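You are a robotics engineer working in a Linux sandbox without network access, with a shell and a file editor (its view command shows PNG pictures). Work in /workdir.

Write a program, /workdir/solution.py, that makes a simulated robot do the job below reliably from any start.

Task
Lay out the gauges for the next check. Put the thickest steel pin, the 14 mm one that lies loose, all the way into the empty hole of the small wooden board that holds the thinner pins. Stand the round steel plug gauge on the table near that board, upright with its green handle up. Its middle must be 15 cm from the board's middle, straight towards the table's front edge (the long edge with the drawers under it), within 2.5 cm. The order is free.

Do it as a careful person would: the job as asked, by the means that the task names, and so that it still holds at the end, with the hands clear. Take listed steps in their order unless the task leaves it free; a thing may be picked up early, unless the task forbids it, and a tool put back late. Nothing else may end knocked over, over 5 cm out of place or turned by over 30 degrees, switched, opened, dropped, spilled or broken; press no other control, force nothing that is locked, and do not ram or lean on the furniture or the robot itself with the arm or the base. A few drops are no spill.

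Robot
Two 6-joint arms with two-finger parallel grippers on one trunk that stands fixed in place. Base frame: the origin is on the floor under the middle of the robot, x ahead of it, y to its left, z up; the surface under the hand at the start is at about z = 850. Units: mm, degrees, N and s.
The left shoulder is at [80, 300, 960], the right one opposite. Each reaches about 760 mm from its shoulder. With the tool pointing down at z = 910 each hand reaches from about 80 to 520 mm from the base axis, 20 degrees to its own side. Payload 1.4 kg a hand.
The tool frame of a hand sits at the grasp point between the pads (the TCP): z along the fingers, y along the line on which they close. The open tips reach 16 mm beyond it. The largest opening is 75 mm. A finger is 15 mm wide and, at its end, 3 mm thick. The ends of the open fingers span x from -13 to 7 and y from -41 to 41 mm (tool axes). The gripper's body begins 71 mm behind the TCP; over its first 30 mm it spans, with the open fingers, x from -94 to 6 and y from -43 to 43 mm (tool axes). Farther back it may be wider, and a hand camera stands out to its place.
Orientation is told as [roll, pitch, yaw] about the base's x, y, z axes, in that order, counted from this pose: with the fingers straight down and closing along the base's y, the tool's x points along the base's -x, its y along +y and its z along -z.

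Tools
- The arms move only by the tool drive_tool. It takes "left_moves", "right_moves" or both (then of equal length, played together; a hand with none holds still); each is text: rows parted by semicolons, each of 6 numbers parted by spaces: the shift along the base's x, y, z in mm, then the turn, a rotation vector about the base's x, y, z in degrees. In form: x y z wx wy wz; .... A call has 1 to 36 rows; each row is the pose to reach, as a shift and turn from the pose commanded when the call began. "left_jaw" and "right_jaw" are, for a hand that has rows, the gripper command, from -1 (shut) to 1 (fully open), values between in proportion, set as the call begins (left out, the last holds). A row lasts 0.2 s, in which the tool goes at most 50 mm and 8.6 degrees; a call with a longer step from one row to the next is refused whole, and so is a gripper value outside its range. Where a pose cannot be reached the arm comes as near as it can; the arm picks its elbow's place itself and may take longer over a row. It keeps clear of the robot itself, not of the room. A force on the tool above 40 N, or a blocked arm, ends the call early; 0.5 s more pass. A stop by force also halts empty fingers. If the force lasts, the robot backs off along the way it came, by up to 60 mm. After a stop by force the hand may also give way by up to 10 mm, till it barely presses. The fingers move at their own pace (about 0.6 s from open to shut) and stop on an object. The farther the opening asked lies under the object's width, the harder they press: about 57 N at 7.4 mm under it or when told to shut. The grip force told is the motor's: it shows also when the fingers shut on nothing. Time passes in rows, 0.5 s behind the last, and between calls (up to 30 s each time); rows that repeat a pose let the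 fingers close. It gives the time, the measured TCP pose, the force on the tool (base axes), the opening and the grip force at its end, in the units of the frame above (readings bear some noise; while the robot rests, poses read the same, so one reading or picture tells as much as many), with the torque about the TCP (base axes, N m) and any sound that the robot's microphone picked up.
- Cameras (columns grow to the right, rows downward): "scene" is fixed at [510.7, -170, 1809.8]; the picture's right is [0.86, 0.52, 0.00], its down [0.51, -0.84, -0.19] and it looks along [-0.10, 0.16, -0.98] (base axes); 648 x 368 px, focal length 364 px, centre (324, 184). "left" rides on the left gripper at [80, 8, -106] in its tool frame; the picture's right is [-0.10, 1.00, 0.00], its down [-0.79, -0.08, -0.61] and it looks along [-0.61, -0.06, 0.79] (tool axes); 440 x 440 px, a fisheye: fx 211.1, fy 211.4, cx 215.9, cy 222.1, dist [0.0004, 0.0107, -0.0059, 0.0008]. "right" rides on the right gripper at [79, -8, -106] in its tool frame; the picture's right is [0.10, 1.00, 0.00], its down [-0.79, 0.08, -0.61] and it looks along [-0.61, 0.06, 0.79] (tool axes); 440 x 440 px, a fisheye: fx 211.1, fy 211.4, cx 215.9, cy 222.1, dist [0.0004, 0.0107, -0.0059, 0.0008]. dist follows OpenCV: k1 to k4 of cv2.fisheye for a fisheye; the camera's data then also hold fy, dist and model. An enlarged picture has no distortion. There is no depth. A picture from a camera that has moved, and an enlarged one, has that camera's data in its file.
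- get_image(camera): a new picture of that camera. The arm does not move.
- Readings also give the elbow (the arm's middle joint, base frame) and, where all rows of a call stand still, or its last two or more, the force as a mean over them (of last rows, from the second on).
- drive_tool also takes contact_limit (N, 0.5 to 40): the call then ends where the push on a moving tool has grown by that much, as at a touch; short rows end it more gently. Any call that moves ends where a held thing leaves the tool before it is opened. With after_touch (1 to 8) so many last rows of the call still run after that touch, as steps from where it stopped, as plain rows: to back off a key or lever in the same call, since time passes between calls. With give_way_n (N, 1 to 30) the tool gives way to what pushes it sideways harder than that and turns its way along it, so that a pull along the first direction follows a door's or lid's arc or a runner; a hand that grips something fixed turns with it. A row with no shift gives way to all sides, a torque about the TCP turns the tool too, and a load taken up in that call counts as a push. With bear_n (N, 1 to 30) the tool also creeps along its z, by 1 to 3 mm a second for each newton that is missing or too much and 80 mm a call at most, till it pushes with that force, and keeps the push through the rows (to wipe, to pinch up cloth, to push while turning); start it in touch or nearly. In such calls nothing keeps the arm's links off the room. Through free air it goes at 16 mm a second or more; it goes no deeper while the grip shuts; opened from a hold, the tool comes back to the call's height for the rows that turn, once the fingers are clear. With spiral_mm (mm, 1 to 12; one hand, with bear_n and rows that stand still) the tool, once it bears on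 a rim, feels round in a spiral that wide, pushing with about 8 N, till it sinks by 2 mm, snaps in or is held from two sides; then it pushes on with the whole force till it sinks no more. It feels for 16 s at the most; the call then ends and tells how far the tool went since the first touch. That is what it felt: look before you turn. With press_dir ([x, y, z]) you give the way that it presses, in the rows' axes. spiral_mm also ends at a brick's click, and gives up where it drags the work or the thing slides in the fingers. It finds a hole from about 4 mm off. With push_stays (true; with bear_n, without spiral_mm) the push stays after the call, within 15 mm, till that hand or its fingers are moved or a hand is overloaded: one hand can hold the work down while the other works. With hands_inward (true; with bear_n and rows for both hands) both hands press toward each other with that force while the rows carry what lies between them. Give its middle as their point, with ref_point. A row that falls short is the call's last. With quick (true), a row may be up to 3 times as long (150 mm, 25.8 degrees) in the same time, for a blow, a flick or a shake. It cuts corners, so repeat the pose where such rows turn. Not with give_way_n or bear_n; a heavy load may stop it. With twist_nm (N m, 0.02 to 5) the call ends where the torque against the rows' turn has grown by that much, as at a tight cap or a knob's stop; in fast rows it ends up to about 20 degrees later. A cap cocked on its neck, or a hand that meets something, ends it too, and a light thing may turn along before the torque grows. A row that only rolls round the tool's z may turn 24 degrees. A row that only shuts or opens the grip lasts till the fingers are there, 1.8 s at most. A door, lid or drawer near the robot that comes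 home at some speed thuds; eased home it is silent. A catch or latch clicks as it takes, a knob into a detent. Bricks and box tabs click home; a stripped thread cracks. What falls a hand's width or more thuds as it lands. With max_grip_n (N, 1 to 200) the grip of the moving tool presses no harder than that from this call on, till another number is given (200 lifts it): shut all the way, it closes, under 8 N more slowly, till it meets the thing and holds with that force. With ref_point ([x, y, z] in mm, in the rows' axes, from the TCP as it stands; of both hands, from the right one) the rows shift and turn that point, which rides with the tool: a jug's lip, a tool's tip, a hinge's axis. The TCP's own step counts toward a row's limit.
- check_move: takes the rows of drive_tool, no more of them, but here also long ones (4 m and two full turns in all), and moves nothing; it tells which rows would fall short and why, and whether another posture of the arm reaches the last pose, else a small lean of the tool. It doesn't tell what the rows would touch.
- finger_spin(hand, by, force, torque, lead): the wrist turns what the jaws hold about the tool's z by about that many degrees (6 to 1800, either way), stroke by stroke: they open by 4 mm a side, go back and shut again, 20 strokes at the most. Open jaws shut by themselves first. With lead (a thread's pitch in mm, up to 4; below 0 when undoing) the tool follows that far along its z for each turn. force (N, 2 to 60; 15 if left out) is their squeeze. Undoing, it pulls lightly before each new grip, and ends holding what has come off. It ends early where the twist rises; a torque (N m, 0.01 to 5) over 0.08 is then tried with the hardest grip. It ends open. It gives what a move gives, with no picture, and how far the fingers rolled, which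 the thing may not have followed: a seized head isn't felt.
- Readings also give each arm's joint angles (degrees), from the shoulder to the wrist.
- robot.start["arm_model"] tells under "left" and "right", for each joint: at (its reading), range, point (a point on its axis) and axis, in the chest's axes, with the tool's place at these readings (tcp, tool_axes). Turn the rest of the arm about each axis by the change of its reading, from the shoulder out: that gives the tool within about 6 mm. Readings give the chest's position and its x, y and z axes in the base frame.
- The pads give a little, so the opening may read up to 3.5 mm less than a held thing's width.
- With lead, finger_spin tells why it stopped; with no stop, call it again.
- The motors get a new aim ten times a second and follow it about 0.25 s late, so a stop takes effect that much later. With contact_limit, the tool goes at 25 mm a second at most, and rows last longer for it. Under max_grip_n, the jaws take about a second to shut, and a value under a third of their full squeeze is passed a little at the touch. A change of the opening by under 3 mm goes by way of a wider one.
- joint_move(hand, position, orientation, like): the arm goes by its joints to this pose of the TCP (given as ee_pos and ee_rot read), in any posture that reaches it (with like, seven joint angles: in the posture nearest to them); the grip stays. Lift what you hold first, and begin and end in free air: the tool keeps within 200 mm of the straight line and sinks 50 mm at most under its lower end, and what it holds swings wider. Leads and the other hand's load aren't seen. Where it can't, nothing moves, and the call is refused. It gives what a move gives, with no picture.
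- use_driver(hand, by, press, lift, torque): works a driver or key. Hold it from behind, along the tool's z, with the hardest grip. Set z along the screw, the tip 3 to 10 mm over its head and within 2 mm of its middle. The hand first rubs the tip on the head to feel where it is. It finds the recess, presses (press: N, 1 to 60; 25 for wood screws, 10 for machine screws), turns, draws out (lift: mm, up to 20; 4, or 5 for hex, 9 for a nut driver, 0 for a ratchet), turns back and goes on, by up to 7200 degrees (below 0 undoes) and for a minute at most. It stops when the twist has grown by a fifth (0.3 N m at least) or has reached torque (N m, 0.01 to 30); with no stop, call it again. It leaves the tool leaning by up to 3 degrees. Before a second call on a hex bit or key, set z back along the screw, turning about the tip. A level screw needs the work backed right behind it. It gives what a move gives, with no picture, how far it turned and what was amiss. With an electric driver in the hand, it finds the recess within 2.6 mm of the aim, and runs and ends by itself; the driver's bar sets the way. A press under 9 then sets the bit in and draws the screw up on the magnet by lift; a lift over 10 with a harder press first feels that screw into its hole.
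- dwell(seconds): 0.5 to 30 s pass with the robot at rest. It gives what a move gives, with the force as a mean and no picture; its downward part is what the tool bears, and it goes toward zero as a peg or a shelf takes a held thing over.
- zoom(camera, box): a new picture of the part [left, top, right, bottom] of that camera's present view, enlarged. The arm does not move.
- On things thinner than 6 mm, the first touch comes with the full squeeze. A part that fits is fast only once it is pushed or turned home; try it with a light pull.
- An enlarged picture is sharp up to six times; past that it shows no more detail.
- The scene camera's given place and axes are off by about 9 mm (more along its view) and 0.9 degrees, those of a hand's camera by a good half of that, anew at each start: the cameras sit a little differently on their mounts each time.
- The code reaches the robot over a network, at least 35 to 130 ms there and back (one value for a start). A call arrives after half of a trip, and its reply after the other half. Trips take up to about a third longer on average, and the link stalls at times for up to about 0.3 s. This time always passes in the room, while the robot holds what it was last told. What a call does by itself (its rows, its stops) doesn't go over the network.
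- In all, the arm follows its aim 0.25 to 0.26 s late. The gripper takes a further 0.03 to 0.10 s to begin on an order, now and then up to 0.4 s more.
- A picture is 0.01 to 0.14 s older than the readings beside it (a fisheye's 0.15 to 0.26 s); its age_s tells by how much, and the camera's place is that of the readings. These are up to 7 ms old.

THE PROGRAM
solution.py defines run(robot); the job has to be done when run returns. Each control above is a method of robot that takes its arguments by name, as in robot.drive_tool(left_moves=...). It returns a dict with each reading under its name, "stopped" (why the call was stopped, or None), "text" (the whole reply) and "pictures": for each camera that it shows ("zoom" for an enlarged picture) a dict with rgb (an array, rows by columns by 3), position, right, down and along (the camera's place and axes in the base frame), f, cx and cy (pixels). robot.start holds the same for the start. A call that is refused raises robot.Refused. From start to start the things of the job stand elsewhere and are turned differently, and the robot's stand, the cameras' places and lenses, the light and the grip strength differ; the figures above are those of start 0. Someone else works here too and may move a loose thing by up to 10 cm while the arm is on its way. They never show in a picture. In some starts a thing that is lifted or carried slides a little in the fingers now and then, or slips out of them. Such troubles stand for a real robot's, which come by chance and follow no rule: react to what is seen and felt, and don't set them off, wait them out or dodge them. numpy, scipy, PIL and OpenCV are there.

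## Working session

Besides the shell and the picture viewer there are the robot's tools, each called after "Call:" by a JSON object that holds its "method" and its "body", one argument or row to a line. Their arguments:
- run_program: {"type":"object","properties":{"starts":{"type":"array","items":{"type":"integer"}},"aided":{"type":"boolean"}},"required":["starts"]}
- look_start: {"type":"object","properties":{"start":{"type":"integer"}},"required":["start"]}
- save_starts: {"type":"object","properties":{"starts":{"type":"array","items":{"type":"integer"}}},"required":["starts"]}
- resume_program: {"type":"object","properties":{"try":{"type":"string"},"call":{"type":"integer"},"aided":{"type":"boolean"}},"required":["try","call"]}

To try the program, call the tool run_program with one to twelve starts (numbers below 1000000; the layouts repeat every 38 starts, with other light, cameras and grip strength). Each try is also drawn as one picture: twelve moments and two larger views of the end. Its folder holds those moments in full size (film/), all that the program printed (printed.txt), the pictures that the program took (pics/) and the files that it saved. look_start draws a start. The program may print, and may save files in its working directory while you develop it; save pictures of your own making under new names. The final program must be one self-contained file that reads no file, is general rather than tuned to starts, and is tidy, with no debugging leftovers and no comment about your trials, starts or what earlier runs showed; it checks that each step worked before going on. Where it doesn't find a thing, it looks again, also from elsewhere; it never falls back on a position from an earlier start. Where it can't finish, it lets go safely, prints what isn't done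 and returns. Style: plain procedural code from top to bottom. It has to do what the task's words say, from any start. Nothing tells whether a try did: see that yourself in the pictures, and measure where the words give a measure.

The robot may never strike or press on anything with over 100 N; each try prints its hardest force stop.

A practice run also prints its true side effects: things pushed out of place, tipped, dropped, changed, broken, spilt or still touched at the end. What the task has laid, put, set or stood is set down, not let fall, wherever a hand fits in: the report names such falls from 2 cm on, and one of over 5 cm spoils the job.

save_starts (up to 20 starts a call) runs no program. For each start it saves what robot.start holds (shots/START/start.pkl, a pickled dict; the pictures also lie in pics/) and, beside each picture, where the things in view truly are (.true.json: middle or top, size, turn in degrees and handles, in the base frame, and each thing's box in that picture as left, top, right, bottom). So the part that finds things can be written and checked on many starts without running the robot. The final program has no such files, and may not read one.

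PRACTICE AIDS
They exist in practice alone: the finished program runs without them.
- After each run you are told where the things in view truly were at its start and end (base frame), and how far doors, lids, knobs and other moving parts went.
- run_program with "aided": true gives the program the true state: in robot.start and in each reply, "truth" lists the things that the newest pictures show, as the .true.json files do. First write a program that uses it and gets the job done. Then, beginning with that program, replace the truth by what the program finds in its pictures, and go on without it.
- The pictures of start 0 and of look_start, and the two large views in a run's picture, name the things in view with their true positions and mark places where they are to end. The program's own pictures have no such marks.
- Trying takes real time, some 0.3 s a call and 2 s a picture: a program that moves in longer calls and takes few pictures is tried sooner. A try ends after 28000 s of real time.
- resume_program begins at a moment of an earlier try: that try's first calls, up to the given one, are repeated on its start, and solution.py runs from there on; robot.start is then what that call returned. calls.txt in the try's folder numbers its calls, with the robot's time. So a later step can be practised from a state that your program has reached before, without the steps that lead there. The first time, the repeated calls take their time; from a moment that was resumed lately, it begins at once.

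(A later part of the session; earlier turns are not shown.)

```bash
cd /workdir; cat src/d_survey.py
```

```text
# Finding the things

def look(robot, camera, points, margin):
    """An enlarged picture of these points and a margin round them."""
    lens, view = STATE['lenses'][camera], {}
    if camera != 'scene':
        STATE.update(robot.dwell(seconds=0.5))
        place, axes = tool_pose(camera)
        view = {key: axes @ value + (place if key == 'position' else 0) for key, value in STATE[camera + ' mount'].items()}
    offsets = np.array(points) - {**lens, **view}['position']
    x, y, z = (offsets @ {**lens, **view}[key] for key in ('right', 'down', 'along'))
    stretch = 1 / z if camera == 'scene' else np.arctan2(np.hypot(x, y), z) / np.hypot(x, y)
    pixels = lens['f'] * np.c_[x, y] * stretch[:, None] + [lens['cx'], lens['cy']]
    pad, size = margin * lens['f'] / np.linalg.norm(offsets.mean(0)), np.array(lens['rgb'].shape[1::-1])
    box = np.r_[np.clip(pixels.min(0) - pad, 0, size - 20), np.clip(pixels.max(0) + pad, 20, size)]
    return {**robot.zoom(camera=camera, box=[int(value) for value in box])['pictures']['zoom'], **view}


def calibrate(robot, hand):
    """Find where the hand's camera sits from the fingertips that it sees."""
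    (place, axes), lens = tool_pose(hand), STATE['lenses'][hand]
    STATE[hand + ' mount'] = {key: (lens[key] - (place if key == 'position' else 0)) @ axes for key in ('position', 'right', 'down', 'along')}
    picture = look(robot, hand, [place + axes @ [5, y, z] for y in (-45, 45) for z in (16, -20)], 14)
    place, axes = tool_pose(hand)
    fingers, _, seen = fit(picture, lambda eye: finger_outline(eye, STATE[hand + '_finger_gap']), place, axes, [6] * 3, [0.01] * 3)
    if seen > 0.6:
        STATE[hand + ' mount']['position'] -= (fingers - place) @ axes


def top_view(picture, height):
    """The picture laid out on the level grid at that height over the table."""
    pixels = project(picture, np.dstack([GRID, np.full(GRID.shape[:2], TABLE + height)]))
    return cv2.remap(picture['rgb'], pixels.astype(np.float32), None, cv2.INTER_CUBIC, borderMode=cv2.BORDER_REPLICATE)


def patches(picture, height, hues, saturation):
    """Patches of one colour as (middle, long side, short side, heading of the long side)."""
    view = cv2.GaussianBlur(top_view(picture, height), (0, 0), 1).astype(np.float32) + 8
    hue, strength, _ = cv2.split(cv2.cvtColor(view / np.median(view[80:240], (0, 1)), cv2.COLOR_RGB2HSV))
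    mask = np.uint8((hue > hues[0]) & (hue < hues[1]) & (strength > saturation))
    mask = cv2.morphologyEx(cv2.morphologyEx(mask, cv2.MORPH_CLOSE, np.ones((5, 5))), cv2.MORPH_OPEN, np.ones((3, 3)))
    found = []
    for contour in cv2.findContours(mask, cv2.RETR_EXTERNAL, cv2.CHAIN_APPROX_NONE)[0]:
        middle, sides, angle = cv2.minAreaRect(np.float32(GRID[contour[:, 0, 1], contour[:, 0, 0]]))
        found.append((np.array(middle), max(sides), min(sides), angle + 90 * (sides[1] > sides[0])))
    return found


def board_guesses(picture):
    wood = sorted(patches(picture, 20, (5, 45), 0.25), key=lambda patch: abs(patch[1] - 175) + abs(patch[2] - 55))
    return [(np.r_[middle, TABLE + 2 * BOARD_HALF[2]], upright(angle % 180 - 90)) for middle, _, _, angle in wood[:3]]


def plug_guesses(picture, board):
    """The handle's top is at the far end of a narrow green patch."""
    green = sorted(patches(picture, PLUG_HEIGHT, (90, 175), 0.2), key=lambda patch: abs(patch[2] - 22) + distance(patch[0], board) / 30)
    return [(np.r_[middle + unit(middle - picture['position'][:2]) * (length - width) / 2, TABLE], np.eye(3)) for middle, length, width, _ in green[:4]]


def pin_guesses(picture, things):
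    """Short straight bars on the free table top, the clearest first."""
    field = edge_field(*slopes(top_view(picture, PIN_RADIUS))[::-1])
    x, y = np.mgrid[-64:65:2, -64:65:2]
    yaws, scores = np.arange(0, 180, 10), []
    for yaw in np.radians(yaws):
        along, across = np.abs(x * np.cos(yaw) + y * np.sin(yaw)), np.abs(y * np.cos(yaw) - x * np.sin(yaw))
        bar, ends, beside = (along < 33) & (across < 9), (abs(along - 52) < 10) & (across < 9), (along < 33) & (abs(across - 19) < 5)
        kernel = bar / bar.sum() - ends / ends.sum() - 0.5 * beside / beside.sum()
        scores.append(cv2.filter2D(np.maximum(field @ [-np.cos(2 * yaw), -np.sin(2 * yaw)], 0), -1, kernel))
    spots = np.dstack([GRID, np.full(GRID.shape[:2], TABLE + PIN_RADIUS)])
    free = (clearance(spots, things) > 3) & (edge_clearance(spots, things) > 5) & (distance(spots, things['board'][0]) < WORK_AREA)
    score, best, guesses = np.max(scores, 0) * free, np.argmax(scores, 0), []
    for _ in range(5):
        spot = np.unravel_index(np.argmax(score), score.shape)
        guesses.append((spots[spot], lying(yaws[best[spot]])))
        score[distance(spots, spots[spot]) < 30] = -1
    return guesses


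def front_edge(picture, board):
    """The first long straight edge between the board and the robot: a point on it and the way out over it."""
    contrast = np.linalg.norm(slopes(top_view(picture, 0))[1], axis=2)
    rows, columns = np.flatnonzero(GRID[:, 0, 0] < board[0] - 120), np.flatnonzero(np.abs(GRID[0, :, 1] - board[1]) < 260)
    yaws = np.arange(-15, 15.1, 0.25)
    slants = np.tan(np.radians(yaws))[:, None, None] * (columns - columns.mean())
    lines = np.median(contrast[np.maximum(np.rint(rows[:, None] - slants), 0).astype(int), columns], 2)
    last = np.flatnonzero(lines.max(0) > 0.4 * lines.max())[-1]
    yaw = yaws[np.argmax(lines[:, max(last - 4, 0):last + 1].max(1))]
    return np.array([GRID[last, 0, 0], board[1], TABLE]), -upright(yaw)[:, 0]


def confirm(robot, camera, guesses, outline, size, shift, turn, enough):
    """The fitted pose of the guess that enlarged pictures bear out best, or None."""
    best = None
    for place, axes in guesses:
        *pose, seen = fit(look(robot, camera, [place], size), outline, place, axes, shift, turn)
        if seen > 0.75:
            return pose
        if seen > enough:
            best, enough = pose, seen
    return best


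def overview(robot, camera):
    if camera == 'scene':
        return robot.get_image(camera=camera)['pictures'][camera]
    return look(robot, camera, [(x, y, TABLE) for x in (360, 700) for y in (-230, 230)], 0)


def survey(robot, camera, things, with_pin):
    """Add what this camera finds: the board together with the plug gauge and the table's front edge, and the loose pin."""
    picture, (shift, height, tilt) = overview(robot, camera), (6, 3, 0.5) if camera == 'scene' else (12, 15, 4)
    truth()
    board = confirm(robot, camera, board_guesses(picture), board_and_hole_outline, 120, [shift, shift, height], [tilt, tilt, 3], 0.42)
    if board and camera != 'scene':
        board = level(camera, *board, board[1][:, 2], things['board'][0] if things else TABLE + 2 * BOARD_HALF[2])
        picture, height, tilt = overview(robot, camera), 5, 1
    if board and not things:
        plug = confirm(robot, camera, plug_guesses(picture, board[0]), plug_outline, 100, [2 * shift, 2 * shift, height], [tilt, tilt, 0.01], 0.45)
        if plug:
            edge, out = front_edge(picture, board[0])
            things.update(board=board, plug=plug[0], edge=edge, out=out)
    if things and with_pin:
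        pin = confirm(robot, camera, pin_guesses(picture, things), pin_outline, 60, [shift, height, shift + 2], [tilt, 6, 0.01], 0.6)
        if pin:
            things['pin'] = pin
    dbg('SURVEY', camera, *['%s %s' % (key, value[0] if key in ('board', 'pin') else value) for key, value in things.items()])


def find_things(robot, with_pin):
    """Look from above with the hands out of the way, then with the hands elsewhere, then through the hands' cameras."""
    things = {}
    for camera, resting in (('scene', ()), ('scene', ((220, 480, 1140), 40, 45)), ('left', ()), ('right', ())):
        for hand in sorted(('left', 'right'), key=lambda hand: hand == camera):
            park(robot, hand, *(((330, 170, 1150), 38, -22) if hand == camera else resting))
        survey(robot, camera, things, with_pin)
        if things and ('pin' in things or not with_pin):
            break
    return things
```

```bash
cd /workdir; cat src/e_job.py
```

```text
# Keeping clear

def plug_clearance(points, things):
    radial, height = distance(points, things['plug']), points[..., 2] - TABLE
    return np.minimum(np.maximum(radial - DISC_RADIUS, height - DISC_HEIGHT), np.maximum(radial - HANDLE_RADIUS, height - PLUG_HEIGHT))


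def board_clearance(points, things):
    """How far each point is from the board and the row of pins in it."""
    across, along, height = np.moveaxis((points - things['board'][0]) @ things['board'][1], -1, 0)
    return np.minimum(np.max([abs(across) - BOARD_HALF[0], abs(along) - BOARD_HALF[1], height], 0),
                      np.max([abs(across) - PIN_RADIUS, abs(along) + HOLE[1] - PIN_RADIUS, height - 2 * PIN_HALF + HOLE_DEPTH], 0))


def pin_clearance(points, things):
    """How far each point is from the loose pin, seen from above."""
    if 'pin' not in things:
        return np.full(points.shape[:-1], np.inf)
    place, axes = things['pin']
    along = np.clip((points - place) @ axes[:, 2], -PIN_HALF, PIN_HALF)
    return distance(points, place + along[..., None] * axes[:, 2]) - PIN_RADIUS


def edge_clearance(points, things):
    return (things['edge'] - points) @ things['out']


def clearance(points, things):
    return np.minimum(plug_clearance(points, things), board_clearance(points, things))


def hull(opening):
    """Points that fill the fingers, the gripper's body and the camera, in the tool's frame."""
    fingers = [(x, side * (opening / 2 + y), 16 - back) for side in (-1, 1) for back in range(0, 76, 15)
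               for x in np.linspace(6, -5 - 0.84 * back, 4) for y in (0, 2 + back ** 2 / 220)]
    body = np.mgrid[-94:6:6j, -43:43:5j, -190:-71:7j].reshape(3, -1).T
    camera = np.mgrid[25:95:4j, -23:23:3j, -121:-91:3j].reshape(3, -1).T
    return np.vstack([fingers, body, camera])


def swept(path, opening):
    """The points that the hand passes along a path of poses."""
    points = hull(opening)
    poses = path[:1] + [(a + part * (b - a), rotation(part * turn_between(a_axes, b_axes)) @ a_axes)
                        for (a, a_axes), (b, b_axes) in zip(path, path[1:]) for part in np.arange(1, 12) / 11]
    return np.vstack([place + points @ axes.T for place, axes in poses])


def room(path, opening, things):
    return clearance(swept(path, opening), things).min()


# The plug gauge

def plug_goal(things):
    return np.r_[things['board'][0][:2], TABLE] + PLUG_DISTANCE * things['out']


def plug_route(things, goal):
    """A turning point that takes the disc round the board and the pin, without a long detour."""
    start = things['plug']
    turns = (start + goal) / 2 + np.mgrid[-150:151:15, -150:151:15, 0:1].reshape(3, -1).T
    parts = np.linspace(0, 1, 15)[:, None, None]
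    points = np.vstack([start + parts * (turns - start), goal + parts * (turns - goal)])
    gaps = np.min([gap(points, things) for gap in (board_clearance, pin_clearance, edge_clearance)], 0) - DISC_RADIUS
    crowding = np.mean(np.maximum(45 - gaps, 0) ** 2, 0)
    return turns[np.argmin(distance(turns, start) + distance(turns, goal) + crowding)]


def plug_grip(place, rise=0.0):
    return place + (PLUG_HEIGHT - 23 + rise) * UP, attitude(52, bearing('right', place))


def move_plug(robot, things, goal):
    """Take the plug gauge by its handle and set it down at the goal."""
    plug, turn = things['plug'], plug_route(things, goal)
    for back, rise, shift, tilt in ((75, 80, 20, 5), (38, 28, 5, 1.5), (0, 0, 4, 1)):
        place, axes = plug_grip(plug, rise)
        if not move(robot, 'right', [(place - back * upright(bearing('right', plug))[:, 0], axes)], 25 if rise > 50 else 12, **jaws('right', 75)):
            return
        picture = look(robot, 'right', [plug, plug + PLUG_HEIGHT * UP], 35 + 2 * shift)
        place, axes, seen = fit(picture, plug_outline, plug, np.eye(3), [shift] * 3, [tilt, tilt, 0.01])
        if seen < 0.55 or np.linalg.norm(place - plug) > 4 * shift:
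            break
        plug = level('right', place, axes, axes[:, 2], TABLE)[0]
    else:
        set_jaws(robot, 'right', 0)
        if holds('right', 2 * HANDLE_RADIUS):
            offset = (plug - things['plug']) * [1, 1, 0]
            turn, goal = turn + offset, goal + offset
            # One call from lifting to setting down: at rest under this weight the arm counts as blocked.
            if not move(robot, 'right', [plug_grip(plug, 5) + (PLUG_WEIGHT,), plug_grip(plug, 22), plug_grip(turn, 22),
                                         plug_grip(goal, 22), plug_grip(goal), plug_grip(goal) + (0.0,)], 26) and holds('right', 2 * HANDLE_RADIUS):
                move(robot, 'right', [plug_grip(np.r_[tool_pose('right')[0][:2], TABLE], -10)], 10)
        set_jaws(robot, 'right', 75)
    place, axes = tool_pose('right')
    move(robot, 'right', [(place - 60 * axes[:, 2], axes, 0.0)], 15)


# Picking the pin up

def pin_grip(pin, direction, pitch, roll, rise=0.0):
    """The tool's pose that takes a lying pin near one end, with the fingertips on the table; direction points to the free end."""
    axes = rotation(np.radians(roll) * direction) @ attitude(pitch, heading(direction))
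    depth = 16 - (PIN_RADIUS - 5 * np.sin(np.radians(pitch))) / np.cos(np.radians(pitch))
    return pin - 24 * direction - depth * axes[:, 2] + rise * UP, axes


def plan_pin_grip(things, hands=('left', 'right')):
    """The hand, direction, pitch and roll of the plainest grip that is in reach and clear of the other things."""
    pin, axes = things['pin']
    leans = sorted(((pitch, roll) for pitch in (8, 15, 22, 30, 38) for roll in (0, -10, 10, -20, 20)), key=lambda lean: lean[0] + 1.5 * abs(lean[1]))
    for hand in hands:
        ends = sorted((axes[:, 2], -axes[:, 2]), key=lambda direction: -direction @ upright(bearing(hand, pin))[:, 0])
        for pitch, roll in leans:
            for direction in ends:
                path = [pin_grip(pin, direction, pitch, roll, rise) for rise in (-10, 80)]
                outward = path[0][0] + 10 * upright(bearing(hand, pin))[:, 0], path[0][1]
                if room(path, 34, things) > 5 and reachable(hand, *path, outward):
                    return hand, direction, pitch, roll
    return None


def in_tool(hand, place, axes):
    now, now_axes = tool_pose(hand)
    return (place - now) @ now_axes, now_axes.T @ axes


def from_tool(hand, held):
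    now, now_axes = tool_pose(hand)
    return now + now_axes @ held[0], now_axes @ held[1]


def pick_pin(robot, things, hand, direction, pitch, roll):
    """Lift the pin a little off the table; gives its pose in the tool's frame, z towards its free end, or None."""
    pin, axes = things['pin'][0], lying(heading(direction))
    place, tool_axes = pin_grip(pin, direction, pitch, roll)
    if not move(robot, hand, [(place - 60 * upright(bearing(hand, pin))[:, 0] + 170 * UP, tool_axes)], **jaws(hand, 34)):
        return None
    for rise, shift, turn in ((80, 18, 4), (28, 4, 2), (0, 3, 1)):
        place, tool_axes = pin_grip(pin, axes[:, 2], pitch, roll, rise)
        if not move(robot, hand, [(place, tool_axes)] + [(place, tool_axes, -1.5)] * (rise == 0), 20 if rise > 50 else 8):
            return None
        picture = look(robot, hand, [pin - PIN_HALF * axes[:, 2], pin + PIN_HALF * axes[:, 2]], 14 + 2 * shift)
        place, axes, seen = fit(picture, pin_outline, pin, axes, [shift, shift * 0.6, shift], [turn, turn * 1.5, 0.01])
        if seen < 0.55 or np.linalg.norm(place - pin) > 4 * shift:
            return None
        pin, axes = level(hand, place, axes, unit(UP - axes[2, 2] * axes[:, 2]), TABLE + PIN_RADIUS) if rise else (place, axes)
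        axes = lying(heading(axes[:, 2]))
    place, held_axes = in_tool(hand, pin, axes)
    held = place * [1, 0, 1], align(held_axes[:, 2], unit(held_axes[:, 2] * [1, 0, 1])) @ held_axes
    set_jaws(robot, hand, 0)
    place, axes = tool_pose(hand)
    if holds(hand, 2 * PIN_RADIUS) and move(robot, hand, [(place + 35 * UP, axes, PIN_WEIGHT)], 10) and holds(hand, 2 * PIN_RADIUS):
        return held
    set_jaws(robot, hand, 34)
    return None


def holding(held, axes, end, direction):
    """The tool's pose, near these axes, that has the held pin reach from that end in that direction."""
    axes = align(axes @ held[1][:, 2], direction) @ axes
    return end - axes @ (held[0] - PIN_HALF * held[1][:, 2]), axes


def plan_laying(things, hand, held):
    """The tool's pose that lays the held pin on a free spot, if possible one well within the left hand's reach, or None."""
    spots = plug_goal(things) + np.mgrid[-75:46:30, -150:181:30, 0:1].reshape(3, -1).T
    free, anywhere = np.minimum(clearance(spots, things), edge_clearance(spots, things)), None
    for spot in spots[np.argsort(-np.minimum(free, 90) - 0.05 * spots[:, 1])]:
        for yaw in bearing(hand, spot) + np.array([0, 40, -40, 80, -80, 120, -120]):
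            pin, pin_axes = spot + PIN_RADIUS * UP, lying(yaw)
            place, axes = holding(held, attitude(0, yaw), pin - PIN_HALF * pin_axes[:, 2], pin_axes[:, 2])
            place = place + max(TABLE - swept([(place, axes)], 14)[:, 2].min(), 0) * UP
            path = [(place, axes), (place + 60 * UP, axes)]
            if room(path, 34, things) > 20 and reachable(hand, *path):
                if plan_pin_grip({**things, 'pin': (pin + 30 * upright(bearing('left', pin))[:, 0], pin_axes)}, ('left',)):
                    return place, axes
                anywhere = anywhere or (place, axes)
    return anywhere


def lay_pin(robot, things, hand, held):
    """Put the held pin back on the table."""
    park(robot, 'right' if hand == 'left' else 'left')
    pose = plan_laying(things, hand, held)
    dbg('LAY', hand, pose and pose[0])
    if not pose:
        return
    (now, now_axes), (place, axes) = tool_pose(hand), pose
    for height in (935, 990, 1060):
        way = [(np.r_[now[:2], max(now[2] + 20, height)], now_axes), (np.r_[place[:2], height], axes)]
        if room(way, 34, things) > 45:
            break
    if move(robot, hand, way + [(place + 30 * UP, axes)], 20):
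        move(robot, hand, [(place - 12 * UP, axes, 0.0)], 5)
        set_jaws(robot, hand, 34)
        move(robot, hand, [(place + 70 * UP, axes)], 10)


# Passing the pin to the right hand

def grip_for_hole():
    """The pose in the right tool's frame of a pin that is held near its top, ready for the hole."""
    axes = attitude(HOLE_PITCH, 0).T
    return np.array([0, 0, 3.0]) - 24 * axes[:, 2], axes


def plan_meeting(things, held):
    """The right tool's pose and the left hand's way to it: low, over a free part of the table and far from its edge."""
    now, now_axes = tool_pose('left')
    spots = np.mgrid[400:561:20, -120:211:30, 1045:1196:30].reshape(3, -1).T.astype(float)
    below = spots * [1, 1, 0] + TABLE * UP
    risk = np.maximum(70 - clearance(below, things), 0) + np.maximum(155 - edge_clearance(below, things), 0)
    for spot in spots[np.argsort(spots[:, 2] + 2 * risk + 0.1 * distance(spots, now))]:
        yaw = bearing('right', spot)
        for swing, height in ((105, 945), (120, 945), (105, 1010), (90, 1010)):
            left_axes = attitude(80, yaw - swing)
            direction = left_axes @ held[1][:, 2]
            right = spot, align(UP, direction) @ attitude(HOLE_PITCH, yaw)
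            end = spot + right[1] @ grip_for_hole()[0] - PIN_HALF * direction
            meet, wait = (holding(held, left_axes, end + rise * direction, direction) for rise in (15, -55))
            way = [(np.r_[now[:2], height], now_axes), (wait[0] - 45 * left_axes[:, 2], left_axes), wait]
            if (room(way + [meet], 34, things) > 30 and room([right], 40, things) > 25
                    and reachable('left', *way[1:], meet) and reachable('right', right, (spot + 15 * UP, right[1]))):
                return right, way
    return None


def hand_over(robot, things, held):
    """Bring the pin's free end up between the right hand's fingers, under its camera; True once that hand alone has it."""
    plan = plan_meeting(things, held)
    if not plan or not move(robot, 'left', plan[1][:2]) or not move(robot, 'right', [plan[0]], **jaws('right', 40)):
        return False
    middle, axes = from_tool('right', grip_for_hole())
    direction = axes[:, 2]
    frame = [middle + 50 * direction, middle - 80 * direction]
    background = look(robot, 'right', frame, 15)
    for below, shift, turn in [(55, 14, 4), (25, 5, 2), (0, 3, 1.5)] + [(0, 2, 1)] * 4:
        move(robot, 'left', [holding(held, plan[1][-1][1], middle - (PIN_HALF + below) * direction, direction)], 12 if below > 50 else 8)
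        if not holds('left', 2 * PIN_RADIUS):
            return False
        picture = look(robot, 'right', frame, 15)
        place, axes, seen = fit(picture, pin_top_outline, *from_tool('left', held), [shift] * 3, [turn, turn, 0.01], background)
        truth()
        if seen < 0.5:
            return False
        held, middle = in_tool('left', place, axes), from_tool('right', grip_for_hole())[0]
        dbg('offset', (place - middle) @ from_tool('right', grip_for_hole())[1], np.degrees(np.cross(axes[:, 2], direction)))
        if np.linalg.norm(place - middle) < 2.5:
            break
    if np.linalg.norm(place - middle) > 7:
        return False
    set_jaws(robot, 'right', 0)
    if not holds('right', 2 * PIN_RADIUS):
        set_jaws(robot, 'right', 40)
        return False
    set_jaws(robot, 'left', 34)
    STATE['left load'], STATE['right load'] = 0.0, PIN_WEIGHT
    place, axes = tool_pose('left')
    move(robot, 'left', [(place - 70 * axes[:, 2], axes)], 12)
    park(robot, 'left')
    return holds('right', 2 * PIN_RADIUS)
```

```bash
cd /workdir; cat src/f_insert.py; cat dev/final.py; cat dev/build.sh; cat dev/x5.py
```

```text
# Putting the pin into the hole

def hole_in(board):
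    return board[0] + board[1] @ HOLE


def over_hole(held, board, ahead, rise, lean):
    """The right tool's pose with the pin's tip that far beyond and above the hole, its top leaning towards the robot."""
    yaw = bearing('right', hole_in(board))
    tip = hole_in(board) + upright(yaw) @ [ahead, 0, rise]
    return holding(held, attitude(HOLE_PITCH, yaw), tip, upright(yaw) @ [-np.sin(np.radians(lean)), 0, np.cos(np.radians(lean))])


def tip_height(held, board):
    pin, axes = from_tool('right', held)
    dbg('tip-hole', (pin - PIN_HALF * axes[:, 2] - hole_in(board)) @ upright(bearing('right', hole_in(board))), 'lean', np.degrees(axes[:, 2] - UP) @ upright(bearing('right', hole_in(board))), 'held', held[0])
    return (pin - PIN_HALF * axes[:, 2] - hole_in(board))[2]


def see_board(robot, board, outline, shift, tilt):
    """The board's pose as the right hand sees it, with that hand levelled on it, or None."""
    corners = [board[0] + board[1] @ (BOARD_HALF * [x, y, z]) for x in (-1, 1) for y in (-1, 1) for z in (-2, 0)]
    place, axes, seen = fit(look(robot, 'right', corners, 6 + 2 * shift), outline, *board, [shift] * 3, [tilt, tilt, max(tilt, 2)])
    truth()
    return level('right', place, axes, axes[:, 2], TABLE + 2 * BOARD_HALF[2]) if seen > 0.55 else None


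def see_pin(robot, held, outline, shift, turn):
    """The pose in the right tool's frame of the pin between its fingers, or None."""
    pin, axes = from_tool('right', held)
    picture = look(robot, 'right', [pin + PIN_HALF * axes[:, 2], pin - PIN_HALF * axes[:, 2]], 10 + 2 * shift)
    pin, axes, seen = fit(picture, outline, pin, axes, [3, 1.5, shift], [1, turn, 0.01])
    return in_tool('right', pin, axes) if seen > 0.45 else None


def hover(robot, held, board, ahead, rise, shift, turn):
    """Hold the pin over the hole and look at both anew; gives their poses, or None."""
    if move(robot, 'right', [over_hole(held, board, ahead, rise, 8) + (PIN_WEIGHT,)], 20 if rise > 50 else 10) and holds('right', 2 * PIN_RADIUS):
        board, held = see_board(robot, board, board_and_hole_outline, shift, turn), see_pin(robot, held, pin_outline, 4, 4)
        if board and held:
            tip_height(held, board)
            return held, board
    return None


def seat_pin(robot, held, board):
    """Push the pin home and let go of it; gives how deep it then stands."""
    for beyond, wiggle in ((0, 0.7), (4, 1.2), (8, 1.8)):
        move(robot, 'right', [over_hole(held, board, -3, -HOLE_DEPTH - beyond, 0)], 3, wiggle, **jaws('right', 0))
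        tip_height(held, board)
        set_jaws(robot, 'right', 26)
        held = see_pin(robot, held, pin_top_outline, 6, 2) or held
        board = see_board(robot, board, board_outline, 4, 1) or board
        depth = -tip_height(held, board)
        if depth > HOLE_DEPTH - 2.5:
            break
    place, axes = tool_pose('right')
    move(robot, 'right', [(place - 30 * axes[:, 2], axes, 0.0), (place - 50 * axes[:, 2] + 70 * UP, axes)], 10)
    return depth


def insert_pin(robot, things):
    """Bring the pin from the right hand into the hole; gives how deep it stands there, or None if it didn't go in."""
    held, board, (place, axes) = grip_for_hole(), things['board'], tool_pose('right')
    move(robot, 'right', [(place + max(1085 - place[2], 0) * UP, axes), over_hole(held, board, -70, 140, 8)])
    found = hover(robot, held, board, -40, 85, 16, 4) or hover(robot, held, board, -80, 120, 30, 6)
    checkpoint('hole', found=found, things=things)
    for _ in range(5):
        found = found and hover(robot, *found, 3, 13, 4, 2)
        if not found:
            break
        held, board = found
        hand = swept([over_hole(held, board, 0, 0, 13), over_hole(held, board, 0, -HOLE_DEPTH, 0)], 26)
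        if hand[:, 2].min() < TABLE + 3 or plug_clearance(hand + things['board'][0] - board[0], things).min() < 15:
            break
        # The leaning pin is drawn back over the hole, swaying, till its low edge drops in; then it is raised upright.
        move(robot, 'right', [over_hole(held, board, 4, 8, 13), over_hole(held, board, 4, 0, 12), over_hole(held, board, 4, 0, 12) + (-0.7,)], 5)
        gap = np.clip(tip_height(held, board) - 1, 0, 8)
        if gap:
            move(robot, 'right', [over_hole(held, board, 4, -gap, 12)], 2)
            tip_height(held, board)
        move(robot, 'right', [over_hole(held, board, -6, -1 - gap, 6)], 0.6, 1.5)
        tip_height(held, board)
        move(robot, 'right', [over_hole(held, board, -4, -7 - gap, 0)], 2, 0.7)
        held = holds('right', 2 * PIN_RADIUS) and see_pin(robot, held, pin_top_outline, 2, 2)
        if held and tip_height(held, board) < -3:
            return seat_pin(robot, held, board)
        move(robot, 'right', [over_hole(*found, 0, 0, 0) + (PIN_WEIGHT,), over_hole(*found, 0, 25, 4)], 6)
    return None


# The job

def place_pin(robot, things):
    """Take the loose pin to the hole; gives how deep it stands there, or None if it is loose again."""
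    grip = plan_pin_grip(things)
    dbg('grip', grip)
    held = grip and pick_pin(robot, things, *grip)
    if not held:
        return None
    hand = grip[0]
    if hand == 'left' and hand_over(robot, things, held):
        hand, held, depth = 'right', grip_for_hole(), insert_pin(robot, things)
        if depth is not None:
            return depth
    for _ in range(3):
        if holds(hand, 2 * PIN_RADIUS):
            lay_pin(robot, things, hand, held)
    return None


def plug_spot(things):
    """Where the plug gauge is to stand next: at its goal, or aside while it would keep the hand from the pin there."""
    goal, plug = plug_goal(things), things['plug']
    if 'pin' not in things:
        return goal
    spots = goal, goal + 240 * np.cross(UP, things['out'])
    if any(distance(plug, spot) < PLUG_SLACK for spot in spots) and plan_pin_grip(things):
        return plug
    for spot in spots:
        if distance(plug, spot) > PLUG_SLACK and pin_clearance(spot, things) > DISC_RADIUS + 10 and plan_pin_grip({**things, 'plug': spot}):
            return spot
    return plug


def run(robot):
    STATE.clear()
    STATE.update(robot.start, lenses=robot.start['pictures'])
    for hand in ('left', 'right'):
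        STATE.update({hand + ' load': 0.0, hand + ' lead': np.zeros(6), hand + ' error': (np.zeros(3), np.eye(3))})
        calibrate(robot, hand)
    depth, plug_placed = None, False
    for rounds_left in range(14, -1, -1):
        things = find_things(robot, depth is None and rounds_left > 3)
        plug_placed = things and distance(things['plug'], plug_goal(things)) < PLUG_SLACK
        if not things or not rounds_left or (plug_placed and 'pin' not in things):
            break
        spot = plug_spot(things)
        dbg('ROUND', rounds_left, 'plug off', things['plug'] - plug_goal(things), 'spot', spot)
        if distance(things['plug'], spot) >= PLUG_SLACK:
            move_plug(robot, things, spot)
        else:
            depth = place_pin(robot, things)
    dbg('END', depth, things and things['plug'] - plug_goal(things))
    if depth is None or depth < HOLE_DEPTH - 2.5:
        print('Not done: the 14 mm pin is not all the way in its hole.')
    if not plug_placed:
        print('Not done: the plug gauge does not stand 15 cm in front of the board.')
# final.py : src without the debugging lines -> solution.py
import glob,re,py_compile
text=''.join(open(f).read() for f in sorted(glob.glob('/workdir/src/[a-f]_*.py')))
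lines=[l for l in text.split('\n') if not re.match(r'\s*(dbg|truth|note_fit|checkpoint)\(',l) and not l.endswith('# DEV')]
open('/workdir/solution.py','w').write('\n'.join(lines).rstrip()+'\n'); py_compile.compile('/workdir/solution.py',doraise=True); print(len(lines),'lines, longest',max(map(len,lines)))
#!/bin/bash
# build.sh [extra.py] : development build with logging
cd /workdir; cat src/[a-f]_*.py $1 dev/logwrap.py > solution.py; python3 -m py_compile solution.py && wc -l solution.py

def experiment(robot):
    g = globals(); real_move = move; done = []
    stage = int(abs(robot.start['left_ee_pos'][0]) * 10 + abs(robot.start['right_ee_pos'][2]) * 10) % 4
    def drop(hand):
        dbg('LAY', 'DROP', stage, tool_pose(hand)[0]); done.append(1); set_jaws(robot, hand, 30); set_jaws(robot, hand, 0)
    def mv(robot, hand, *a, **k):
        r = real_move(robot, hand, *a, **k); caller = _sys._getframe(1).f_code.co_name
        if not done and holds(hand, 14):
            if (stage, hand, caller) in ((0, 'left', 'hand_over'), (1, 'right', 'insert_pin'), (2, 'right', 'hover')): drop(hand)
        if not done and stage == 3 and hand == 'left' and caller == 'park' and holds('right', 14): drop('right')
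        return r
    g.update(move=mv)
    _main(robot)
_main = run
```

```bash
cd /workdir; rm -rf src_v3; cp -r src src_v3; python3 dev/final.py; grep -n "dbg\|truth\|note_fit\|checkpoint\|open(" solution.py; python3 -m pyflakes solution.py 2>&1 | head; cat dev/logwrap.py; cat dev/digest.py
```

```text
942 lines, longest 153
python3.13: No module named pyflakes


# ---- development logging ----
import pickle as _pk, sys as _sys
_NOTES = []; _FITS = []
def dbg(*a):
    _NOTES.append('%3d ' % LOG.n + ' '.join(str(np.round(x, 2 if np.ndim(x) == 0 else 1)) if isinstance(x, (float, np.floating, np.ndarray)) else str(x) for x in a))
def note_fit(picture, outline, place, axes, best):
    px = []
    for P, A in ((place, axes), best[:2]):
        px.append(project(picture, outline((picture['position'] - P) @ A)[:, :3] @ A.T + P))
    f = _sys._getframe(1).f_locals
    _FITS.append(dict(n=LOG.last_pic, name=outline.__name__, px=px, seen=best[2], guess=(place, axes), best=best, shift=f['shift'], turn=f['turn'], bg=f['background'] is not None,
                      view={k: picture[k] for k in ('position', 'right', 'down', 'along')}, caller=_sys._getframe(2).f_code.co_name))
    dbg('fit', outline.__name__[:-8], best[0], 'd', (best[0] - place) @ axes, np.degrees(turn_between(axes, best[1])) @ axes, 'seen', best[2])
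class _Log:
    def __init__(s, robot):
        s._r = robot; s.start = robot.start; s.Refused = robot.Refused; s.log = []; s.n = 0; s.truth = {}; s.last_pic = 0
        s._add('start', {}, robot.start)
    def _add(s, name, kw, r):
        f = _sys._getframe(2); st = []
        while f and len(st) < 8:
            st.append(f.f_code.co_name); f = f.f_back
        e = {k: v for k, v in r.items() if k not in ('pictures',)}
        e['pictures'] = {c: {a: (b if a != 'rgb' else cv2.imencode('.png', b[..., ::-1])[1]) for a, b in p.items()} for c, p in r.get('pictures', {}).items()}
        if e['pictures']: s.last_pic = s.n
        s.log.append(dict(n=s.n, name=name, kw=kw, r=e, stack=st, tag=None))
        for t in r.get('truth') or []: s.truth[t['name'], str(t.get('size'))] = dict(t, n=s.n)
        for l in r['text'].split('\n'):
            if 'out of reach' in l: dbg('REACH', l[:150])
            if 'sound' in l.lower() or 'heard' in l.lower(): dbg('SOUND', l[:150])
        if r.get('stopped') and name != 'start': dbg('STOPPED', r['stopped'][:150])
    def __getattr__(s, name):
        fn = getattr(s._r, name)
        def call(**kw):
            s.n += 1
            r = fn(**kw); s._add(name, kw, r); return r
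        return call
def truth():
    out = []
    for t in LOG.truth.values():
        n = {'pin gauge': 'pin' if t.get('size', [0])[0] == 14 else None, 'plug gauge': 'plug', 'pin gauge block': 'board'}.get(t['name'])
        if n and t['n'] == LOG.last_pic: out.append('%s %s yaw %s tilt %s' % (n, t['centre'], t['yaw'], t['tilt']))
    if out: dbg('TRUE', '; '.join(out))
def checkpoint(name, **kw):
    dbg('CHECKPOINT', name); _pk.dump((LOG.n, {k: v for k, v in STATE.items() if k != 'pictures'}, kw), open('cp_%s.pkl' % name, 'wb'))
_run = globals().get('experiment') or run
def run(robot):
    np.set_printoptions(precision=2, suppress=True, linewidth=200)
    L = _Log(robot); globals()['LOG'] = L; del _NOTES[:]; del _FITS[:]
    try:
        _run(L)
    except Exception:
        import traceback
        _NOTES.append(traceback.format_exc()); print(traceback.format_exc()[-300:])
    finally:
        _pk.dump(L.log, open('log.pkl', 'wb')); _pk.dump(_FITS, open('fits.pkl', 'wb')); open('notes.txt', 'w').write('\n'.join(_NOTES) + '\n')
# digest.py runs : one short paragraph a run
import sys,glob,pickle,re,numpy as np,collections
np.set_printoptions(precision=1,suppress=True,linewidth=200)
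for d in sorted(sum((glob.glob('/workdir/runs/'+r) for r in sys.argv[1].split(',')),[]),key=lambda d:(d.split('/')[-1][:3],int(d.split('start')[-1]))):
    F=pickle.load(open(d+'/fits.pkl','rb')); N=open(d+'/notes.txt').read().split('\n'); S=collections.defaultdict(list)
    for f in F: S[f['caller'][:7]+':'+f['name'][:-8]].append(f['seen'])
    print('==',d.split('/')[-1],' '.join('%s %d-%d'%(k,100*min(v),100*max(v)) for k,v in S.items()))
    ev=[]
    for l in N:
        w=l.split()
        if len(w)<2: continue
        if w[1]=='ROUND': ev.append('R%s%s'%(w[0],re.sub(r'\.\d*','',re.search(r'\[.*?\]',l).group()).replace('  ',' ')))
        if w[1]=='grip': ev.append('grip'+re.sub(r'array|\s','',l[l.index('grip')+4:]))
        if w[1] in('STOPPED','REACH','SOUND','REFUSED','LAY'): ev.append('!!'+l[:95].strip())
        if w[1]=='offset': ev.append('o%.0f'%np.linalg.norm(np.array(re.search(r'\[(.*?)\]',l).group(1).split(),float)))
        if w[1]=='tip-hole': ev.append('t'+','.join('%.0f'%float(x) for x in re.search(r'\[(.*?)\]',l).group(1).split())); held=l[l.index('held'):]
        if w[1]=='END': ev.append(l[4:]+' '+globals().get('held',''))
        if 'Error' in l: ev.append('!!'+l)
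    print('   ',' '.join(ev))
```

Call:
{"method": "run_program", "body": {
  "starts": [1038,1041,1045,1052,1060,1067]
}}

```text
start 1038: the program ran to its end; ended at 187 s after 112 calls; force stops 0; side effects: none; picture: runs/025_start1038/film.png
truly, at the start (base frame, mm): pin gauge middle [435.0, 100.0, 857.0], turned -90.0 degrees; 14 mm hole top [630.0, -84.0, 858.0], turned -90.0 degrees; plug gauge middle [491.0, -216.0, 912.0], turned 116.0 degrees; loading table top [690.0, 221.0, 850.0], turned -90.0 degrees; tool holder middle [380.0, -555.0, 937.0], turned -90.0 degrees; right table drawer middle [482.0, -110.0, 726.0], slid to 0.0 (shut 0.0, open 320.0); tool holder rack middle [485.0, -555.0, 881.0], turned 0.0 degrees; tool holder middle [520.0, -555.0, 945.0], turned -90.0 degrees; left table drawer middle [482.0, 540.0, 726.0], slid to 0.0 (shut 0.0, open 320.0); tool holder middle [590.0, -555.0, 949.0], turned -90.0 degrees; pin gauge middle [630.0, -52.0, 893.0], turned -90.0 degrees; pin gauge middle [630.0, 44.0, 893.0], turned -90.0 degrees; pin gauge middle [630.0, -20.0, 893.0], turned -90.0 degrees; pin gauge block middle [630.0, -20.0, 865.0], turned -90.0 degrees; pin gauge middle [630.0, 12.0, 893.0], turned -90.0 degrees; bronze sleeve middle [830.0, -310.0, 877.0], turned -90.0 degrees
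truly, at the end (base frame, mm): pin gauge middle [629.0, -84.0, 893.0], turned -170.0 degrees; 14 mm hole top [629.0, -84.0, 858.0], turned -91.0 degrees; plug gauge middle [477.0, -22.0, 912.0], turned 139.0 degrees; loading table top [690.0, 221.0, 850.0], turned -90.0 degrees; tool holder middle [380.0, -555.0, 937.0], turned -90.0 degrees; tool holder middle [520.0, -555.0, 945.0], turned -90.0 degrees; tool holder rack middle [485.0, -555.0, 881.0], turned 0.0 degrees; tool holder middle [590.0, -555.0, 949.0], turned -90.0 degrees; left table drawer middle [482.0, 540.0, 726.0], slid to 0.0 (shut 0.0, open 320.0)
truly, parts that move: right table drawer slides from 0 (shut) to 320 (open) mm: 0 at the start, 0 to 0 on the way, 0 at the end; left table drawer slides from 0 (shut) to 320 (open) mm: 0 at the start, 0 to 0 on the way, 0 at the end

start 1041: the program ran to its end; ended at 163 s after 96 calls; force stops 0; side effects: none; picture: runs/025_start1041/film.png
truly, at the start (base frame, mm): pin gauge middle [435.0, 150.0, 857.0], turned -90.0 degrees; 14 mm hole top [630.0, -34.0, 858.0], turned -90.0 degrees; plug gauge middle [553.0, -247.0, 912.0], turned -66.0 degrees; loading table top [690.0, 271.0, 850.0], turned -90.0 degrees; tool holder middle [380.0, -505.0, 937.0], turned -90.0 degrees; tool holder rack middle [485.0, -505.0, 881.0], turned 0.0 degrees; tool holder middle [520.0, -505.0, 945.0], turned -90.0 degrees; tool holder middle [590.0, -505.0, 949.0], turned -90.0 degrees; right table drawer middle [482.0, -60.0, 726.0], slid to 0.0 (shut 0.0, open 320.0); pin gauge middle [630.0, 94.0, 893.0], turned -90.0 degrees; pin gauge middle [630.0, 62.0, 893.0], turned -90.0 degrees; left table drawer middle [482.0,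 590.0, 726.0], slid to 0.0 (shut 0.0, open 320.0); pin gauge middle [630.0, 30.0, 893.0], turned -90.0 degrees; pin gauge block middle [630.0, 30.0, 865.0], turned -90.0 degrees; pin gauge middle [630.0, -2.0, 893.0], turned -90.0 degrees; bronze sleeve middle [825.0, -350.0, 877.0], turned -70.0 degrees
truly, at the end (base frame, mm): pin gauge middle [628.0, -35.0, 893.0], turned -166.0 degrees; 14 mm hole top [628.0, -35.0, 858.0], turned -91.0 degrees; plug gauge middle [478.0, 30.0, 912.0], turned -34.0 degrees; loading table top [690.0, 271.0, 850.0], turned -90.0 degrees; tool holder middle [380.0, -505.0, 937.0], turned -90.0 degrees; tool holder middle [520.0, -505.0, 945.0], turned -90.0 degrees; tool holder rack middle [485.0, -505.0, 881.0], turned 0.0 degrees; tool holder middle [590.0, -505.0, 949.0], turned -90.0 degrees
truly, parts that move: right table drawer slides from 0 (shut) to 320 (open) mm: 0 at the start, 0 to 0 on the way, 0 at the end; left table drawer slides from 0 (shut) to 320 (open) mm: 0 at the start, 0 to 0 on the way, 0 at the end

start 1045: the program ran to its end; ended at 313 s after 180 calls; force stops 0; side effects: none; picture: runs/025_start1045/film.png
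truly, at the start (base frame, mm): pin gauge middle [385.0, 150.0, 857.0], turned -90.0 degrees; 14 mm hole top [580.0, -34.0, 858.0], turned -90.0 degrees; plug gauge middle [486.0, -129.0, 912.0], turned 136.0 degrees; loading table top [640.0, 271.0, 850.0], turned -90.0 degrees; tool holder rack middle [435.0, -505.0, 881.0], turned 0.0 degrees; tool holder middle [330.0, -505.0, 937.0], turned -90.0 degrees; tool holder middle [470.0, -505.0, 945.0], turned -90.0 degrees; tool holder middle [540.0, -505.0, 949.0], turned -90.0 degrees; pin gauge middle [580.0, 94.0, 893.0], turned -90.0 degrees; right table drawer middle [432.0, -60.0, 726.0], slid to 0.0 (shut 0.0, open 320.0); pin gauge middle [580.0, 62.0, 893.0], turned -90.0 degrees; pin gauge middle [580.0, 30.0, 893.0], turned -90.0 degrees; pin gauge block middle [580.0, 30.0, 865.0], turned -90.0 degrees; left table drawer middle [432.0, 590.0, 726.0], slid to 0.0 (shut 0.0, open 320.0); pin gauge middle [580.0, -2.0, 893.0], turned -90.0 degrees; bronze sleeve middle [775.0, -350.0, 877.0], turned -70.0 degrees
truly, at the end (base frame, mm): pin gauge middle [575.0, -36.0, 893.0], turned -18.0 degrees; 14 mm hole top [575.0, -36.0, 858.0], turned -92.0 degrees; plug gauge middle [428.0, 25.0, 912.0], turned 154.0 degrees; loading table top [640.0, 271.0, 850.0], turned -90.0 degrees; tool holder middle [330.0, -505.0, 937.0], turned -90.0 degrees; tool holder middle [470.0, -505.0, 945.0], turned -90.0 degrees; tool holder rack middle [435.0, -505.0, 881.0], turned 0.0 degrees; tool holder middle [540.0, -505.0, 949.0], turned -90.0 degrees; pin gauge middle [579.0, 92.0, 893.0], turned -92.0 degrees; left table drawer middle [432.0, 590.0, 726.0], slid to 0.0 (shut 0.0, open 320.0)
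truly, parts that move: right table drawer slides from 0 (shut) to 320 (open) mm: 0 at the start, 0 to 0 on the way, 0 at the end; left table drawer slides from 0 (shut) to 320 (open) mm: 0 at the start, 0 to 0 on the way, 0 at the end

start 1052: the program ran to its end; ended at 161 s after 96 calls; force stops 0; side effects: none; picture: runs/025_start1052/film.png
truly, at the start (base frame, mm): pin gauge middle [385.0, 150.0, 857.0], turned -90.0 degrees; 14 mm hole top [580.0, -34.0, 858.0], turned -90.0 degrees; plug gauge middle [441.0, -35.0, 912.0], turned 111.0 degrees; loading table top [640.0, 271.0, 850.0], turned -90.0 degrees; tool holder rack middle [435.0, -505.0, 881.0], turned 0.0 degrees; tool holder middle [470.0, -505.0, 945.0], turned -90.0 degrees; tool holder middle [540.0, -505.0, 949.0], turned -90.0 degrees; pin gauge middle [580.0, 94.0, 893.0], turned -90.0 degrees; right table drawer middle [432.0, -60.0, 726.0], slid to 0.0 (shut 0.0, open 320.0); pin gauge middle [580.0, 62.0, 893.0], turned -90.0 degrees; pin gauge middle [580.0, 30.0, 893.0], turned -90.0 degrees; pin gauge block middle [580.0, 30.0, 865.0], turned -90.0 degrees; left table drawer middle [432.0, 590.0, 726.0], slid to 0.0 (shut 0.0, open 320.0); pin gauge middle [580.0, -2.0, 893.0], turned -90.0 degrees; bronze sleeve middle [775.0, -350.0, 877.0], turned -70.0 degrees; bronze sleeve middle [780.0, -260.0, 877.0], turned -90.0 degrees
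truly, at the end (base frame, mm): pin gauge middle [576.0, -36.0, 893.0], turned -162.0 degrees; 14 mm hole top [576.0, -36.0, 858.0], turned -92.0 degrees; plug gauge middle [431.0, 32.0, 912.0], turned 111.0 degrees; loading table top [640.0, 271.0, 850.0], turned -90.0 degrees; tool holder middle [330.0, -505.0, 937.0], turned -90.0 degrees; tool holder middle [470.0, -505.0, 945.0], turned -90.0 degrees; tool holder rack middle [435.0, -505.0, 881.0], turned 0.0 degrees; tool holder middle [540.0, -505.0, 949.0], turned -90.0 degrees
truly, parts that move: right table drawer slides from 0 (shut) to 320 (open) mm: 0 at the start, 0 to 0 on the way, 0 at the end; left table drawer slides from 0 (shut) to 320 (open) mm: 0 at the start, 0 to 0 on the way, 0 at the end; cycle start button slides from 0 (shut) to 4 (open) mm: -0 at the start, -0 to -0 on the way, -0 at the end

start 1060: the program ran to its end; ended at 239 s after 147 calls; force stops 0; side effects: none; picture: runs/025_start1060/film.png
truly, at the start (base frame, mm): pin gauge middle [485.0, 100.0, 857.0], turned -90.0 degrees; 14 mm hole top [680.0, -84.0, 858.0], turned -90.0 degrees; plug gauge middle [577.0, -95.0, 912.0], turned 55.0 degrees; loading table top [740.0, 221.0, 850.0], turned -90.0 degrees; tool holder middle [430.0, -555.0, 937.0], turned -90.0 degrees; right table drawer middle [532.0, -110.0, 726.0], slid to 0.0 (shut 0.0, open 320.0); tool holder rack middle [535.0, -555.0, 881.0], turned 0.0 degrees; tool holder middle [570.0, -555.0, 945.0], turned -90.0 degrees; left table drawer middle [532.0, 540.0, 726.0], slid to 0.0 (shut 0.0, open 320.0); tool holder middle [640.0, -555.0, 949.0], turned -90.0 degrees; pin gauge middle [680.0, -52.0, 893.0], turned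 -90.0 degrees; pin gauge middle [680.0, 44.0, 893.0], turned -90.0 degrees; pin gauge middle [680.0, -20.0, 893.0], turned -90.0 degrees; pin gauge block middle [680.0, -20.0, 865.0], turned -90.0 degrees; pin gauge middle [680.0, 12.0, 893.0], turned -90.0 degrees
truly, at the end (base frame, mm): pin gauge middle [677.0, -84.0, 893.0], turned -166.0 degrees; 14 mm hole top [676.0, -84.0, 858.0], turned -91.0 degrees; plug gauge middle [532.0, -18.0, 912.0], turned 59.0 degrees; loading table top [740.0, 221.0, 850.0], turned -90.0 degrees; tool holder middle [430.0, -555.0, 937.0], turned -90.0 degrees; tool holder middle [570.0, -555.0, 945.0], turned -90.0 degrees; tool holder rack middle [535.0, -555.0, 881.0], turned 0.0 degrees; tool holder middle [640.0, -555.0, 949.0], turned -90.0 degrees
truly, parts that move: right table drawer slides from 0 (shut) to 320 (open) mm: 0 at the start, 0 to 0 on the way, 0 at the end; left table drawer slides from 0 (shut) to 320 (open) mm: 0 at the start, 0 to 0 on the way, 0 at the end

start 1067: the program ran to its end; ended at 152 s after 89 calls; force stops 0; side effects: none; picture: runs/025_start1067/film.png
truly, at the start (base frame, mm): pin gauge middle [435.0, 200.0, 857.0], turned -90.0 degrees; 14 mm hole top [630.0, 16.0, 858.0], turned -90.0 degrees; plug gauge middle [540.0, -11.0, 912.0], turned 6.0 degrees; loading table top [690.0, 321.0, 850.0], turned -90.0 degrees; tool holder middle [380.0, -455.0, 937.0], turned -90.0 degrees; tool holder rack middle [485.0, -455.0, 881.0], turned 0.0 degrees; tool holder middle [520.0, -455.0, 945.0], turned -90.0 degrees; tool holder middle [590.0, -455.0, 949.0], turned -90.0 degrees; pin gauge middle [630.0, 144.0, 893.0], turned -90.0 degrees;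 pin gauge middle [630.0, 112.0, 893.0], turned -90.0 degrees; pin gauge middle [630.0, 80.0, 893.0], turned -90.0 degrees; pin gauge block middle [630.0, 80.0, 865.0], turned -90.0 degrees; right table drawer middle [482.0, -10.0, 726.0], slid to 0.0 (shut 0.0, open 320.0); pin gauge middle [630.0, 48.0, 893.0], turned -90.0 degrees; left table drawer middle [482.0, 640.0, 726.0], slid to 0.0 (shut 0.0, open 320.0); bronze sleeve middle [825.0, -300.0, 877.0], turned -70.0 degrees
truly, at the end (base frame, mm): pin gauge middle [630.0, 15.0, 893.0], turned -156.0 degrees; 14 mm hole top [630.0, 15.0, 858.0], turned -90.0 degrees; plug gauge middle [476.0, 85.0, 912.0], turned 17.0 degrees; loading table top [690.0, 321.0, 850.0], turned -90.0 degrees; tool holder middle [380.0, -455.0, 937.0], turned -90.0 degrees; tool holder middle [520.0, -455.0, 945.0], turned -90.0 degrees; tool holder rack middle [485.0, -455.0, 881.0], turned 0.0 degrees; tool holder middle [590.0, -455.0, 949.0], turned -90.0 degrees
truly, parts that move: right table drawer slides from 0 (shut) to 320 (open) mm: 0 at the start, 0 to 0 on the way, 0 at the end; left table drawer slides from 0 (shut) to 320 (open) mm: 0 at the start, 0 to 0 on the way, 0 at the end
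```

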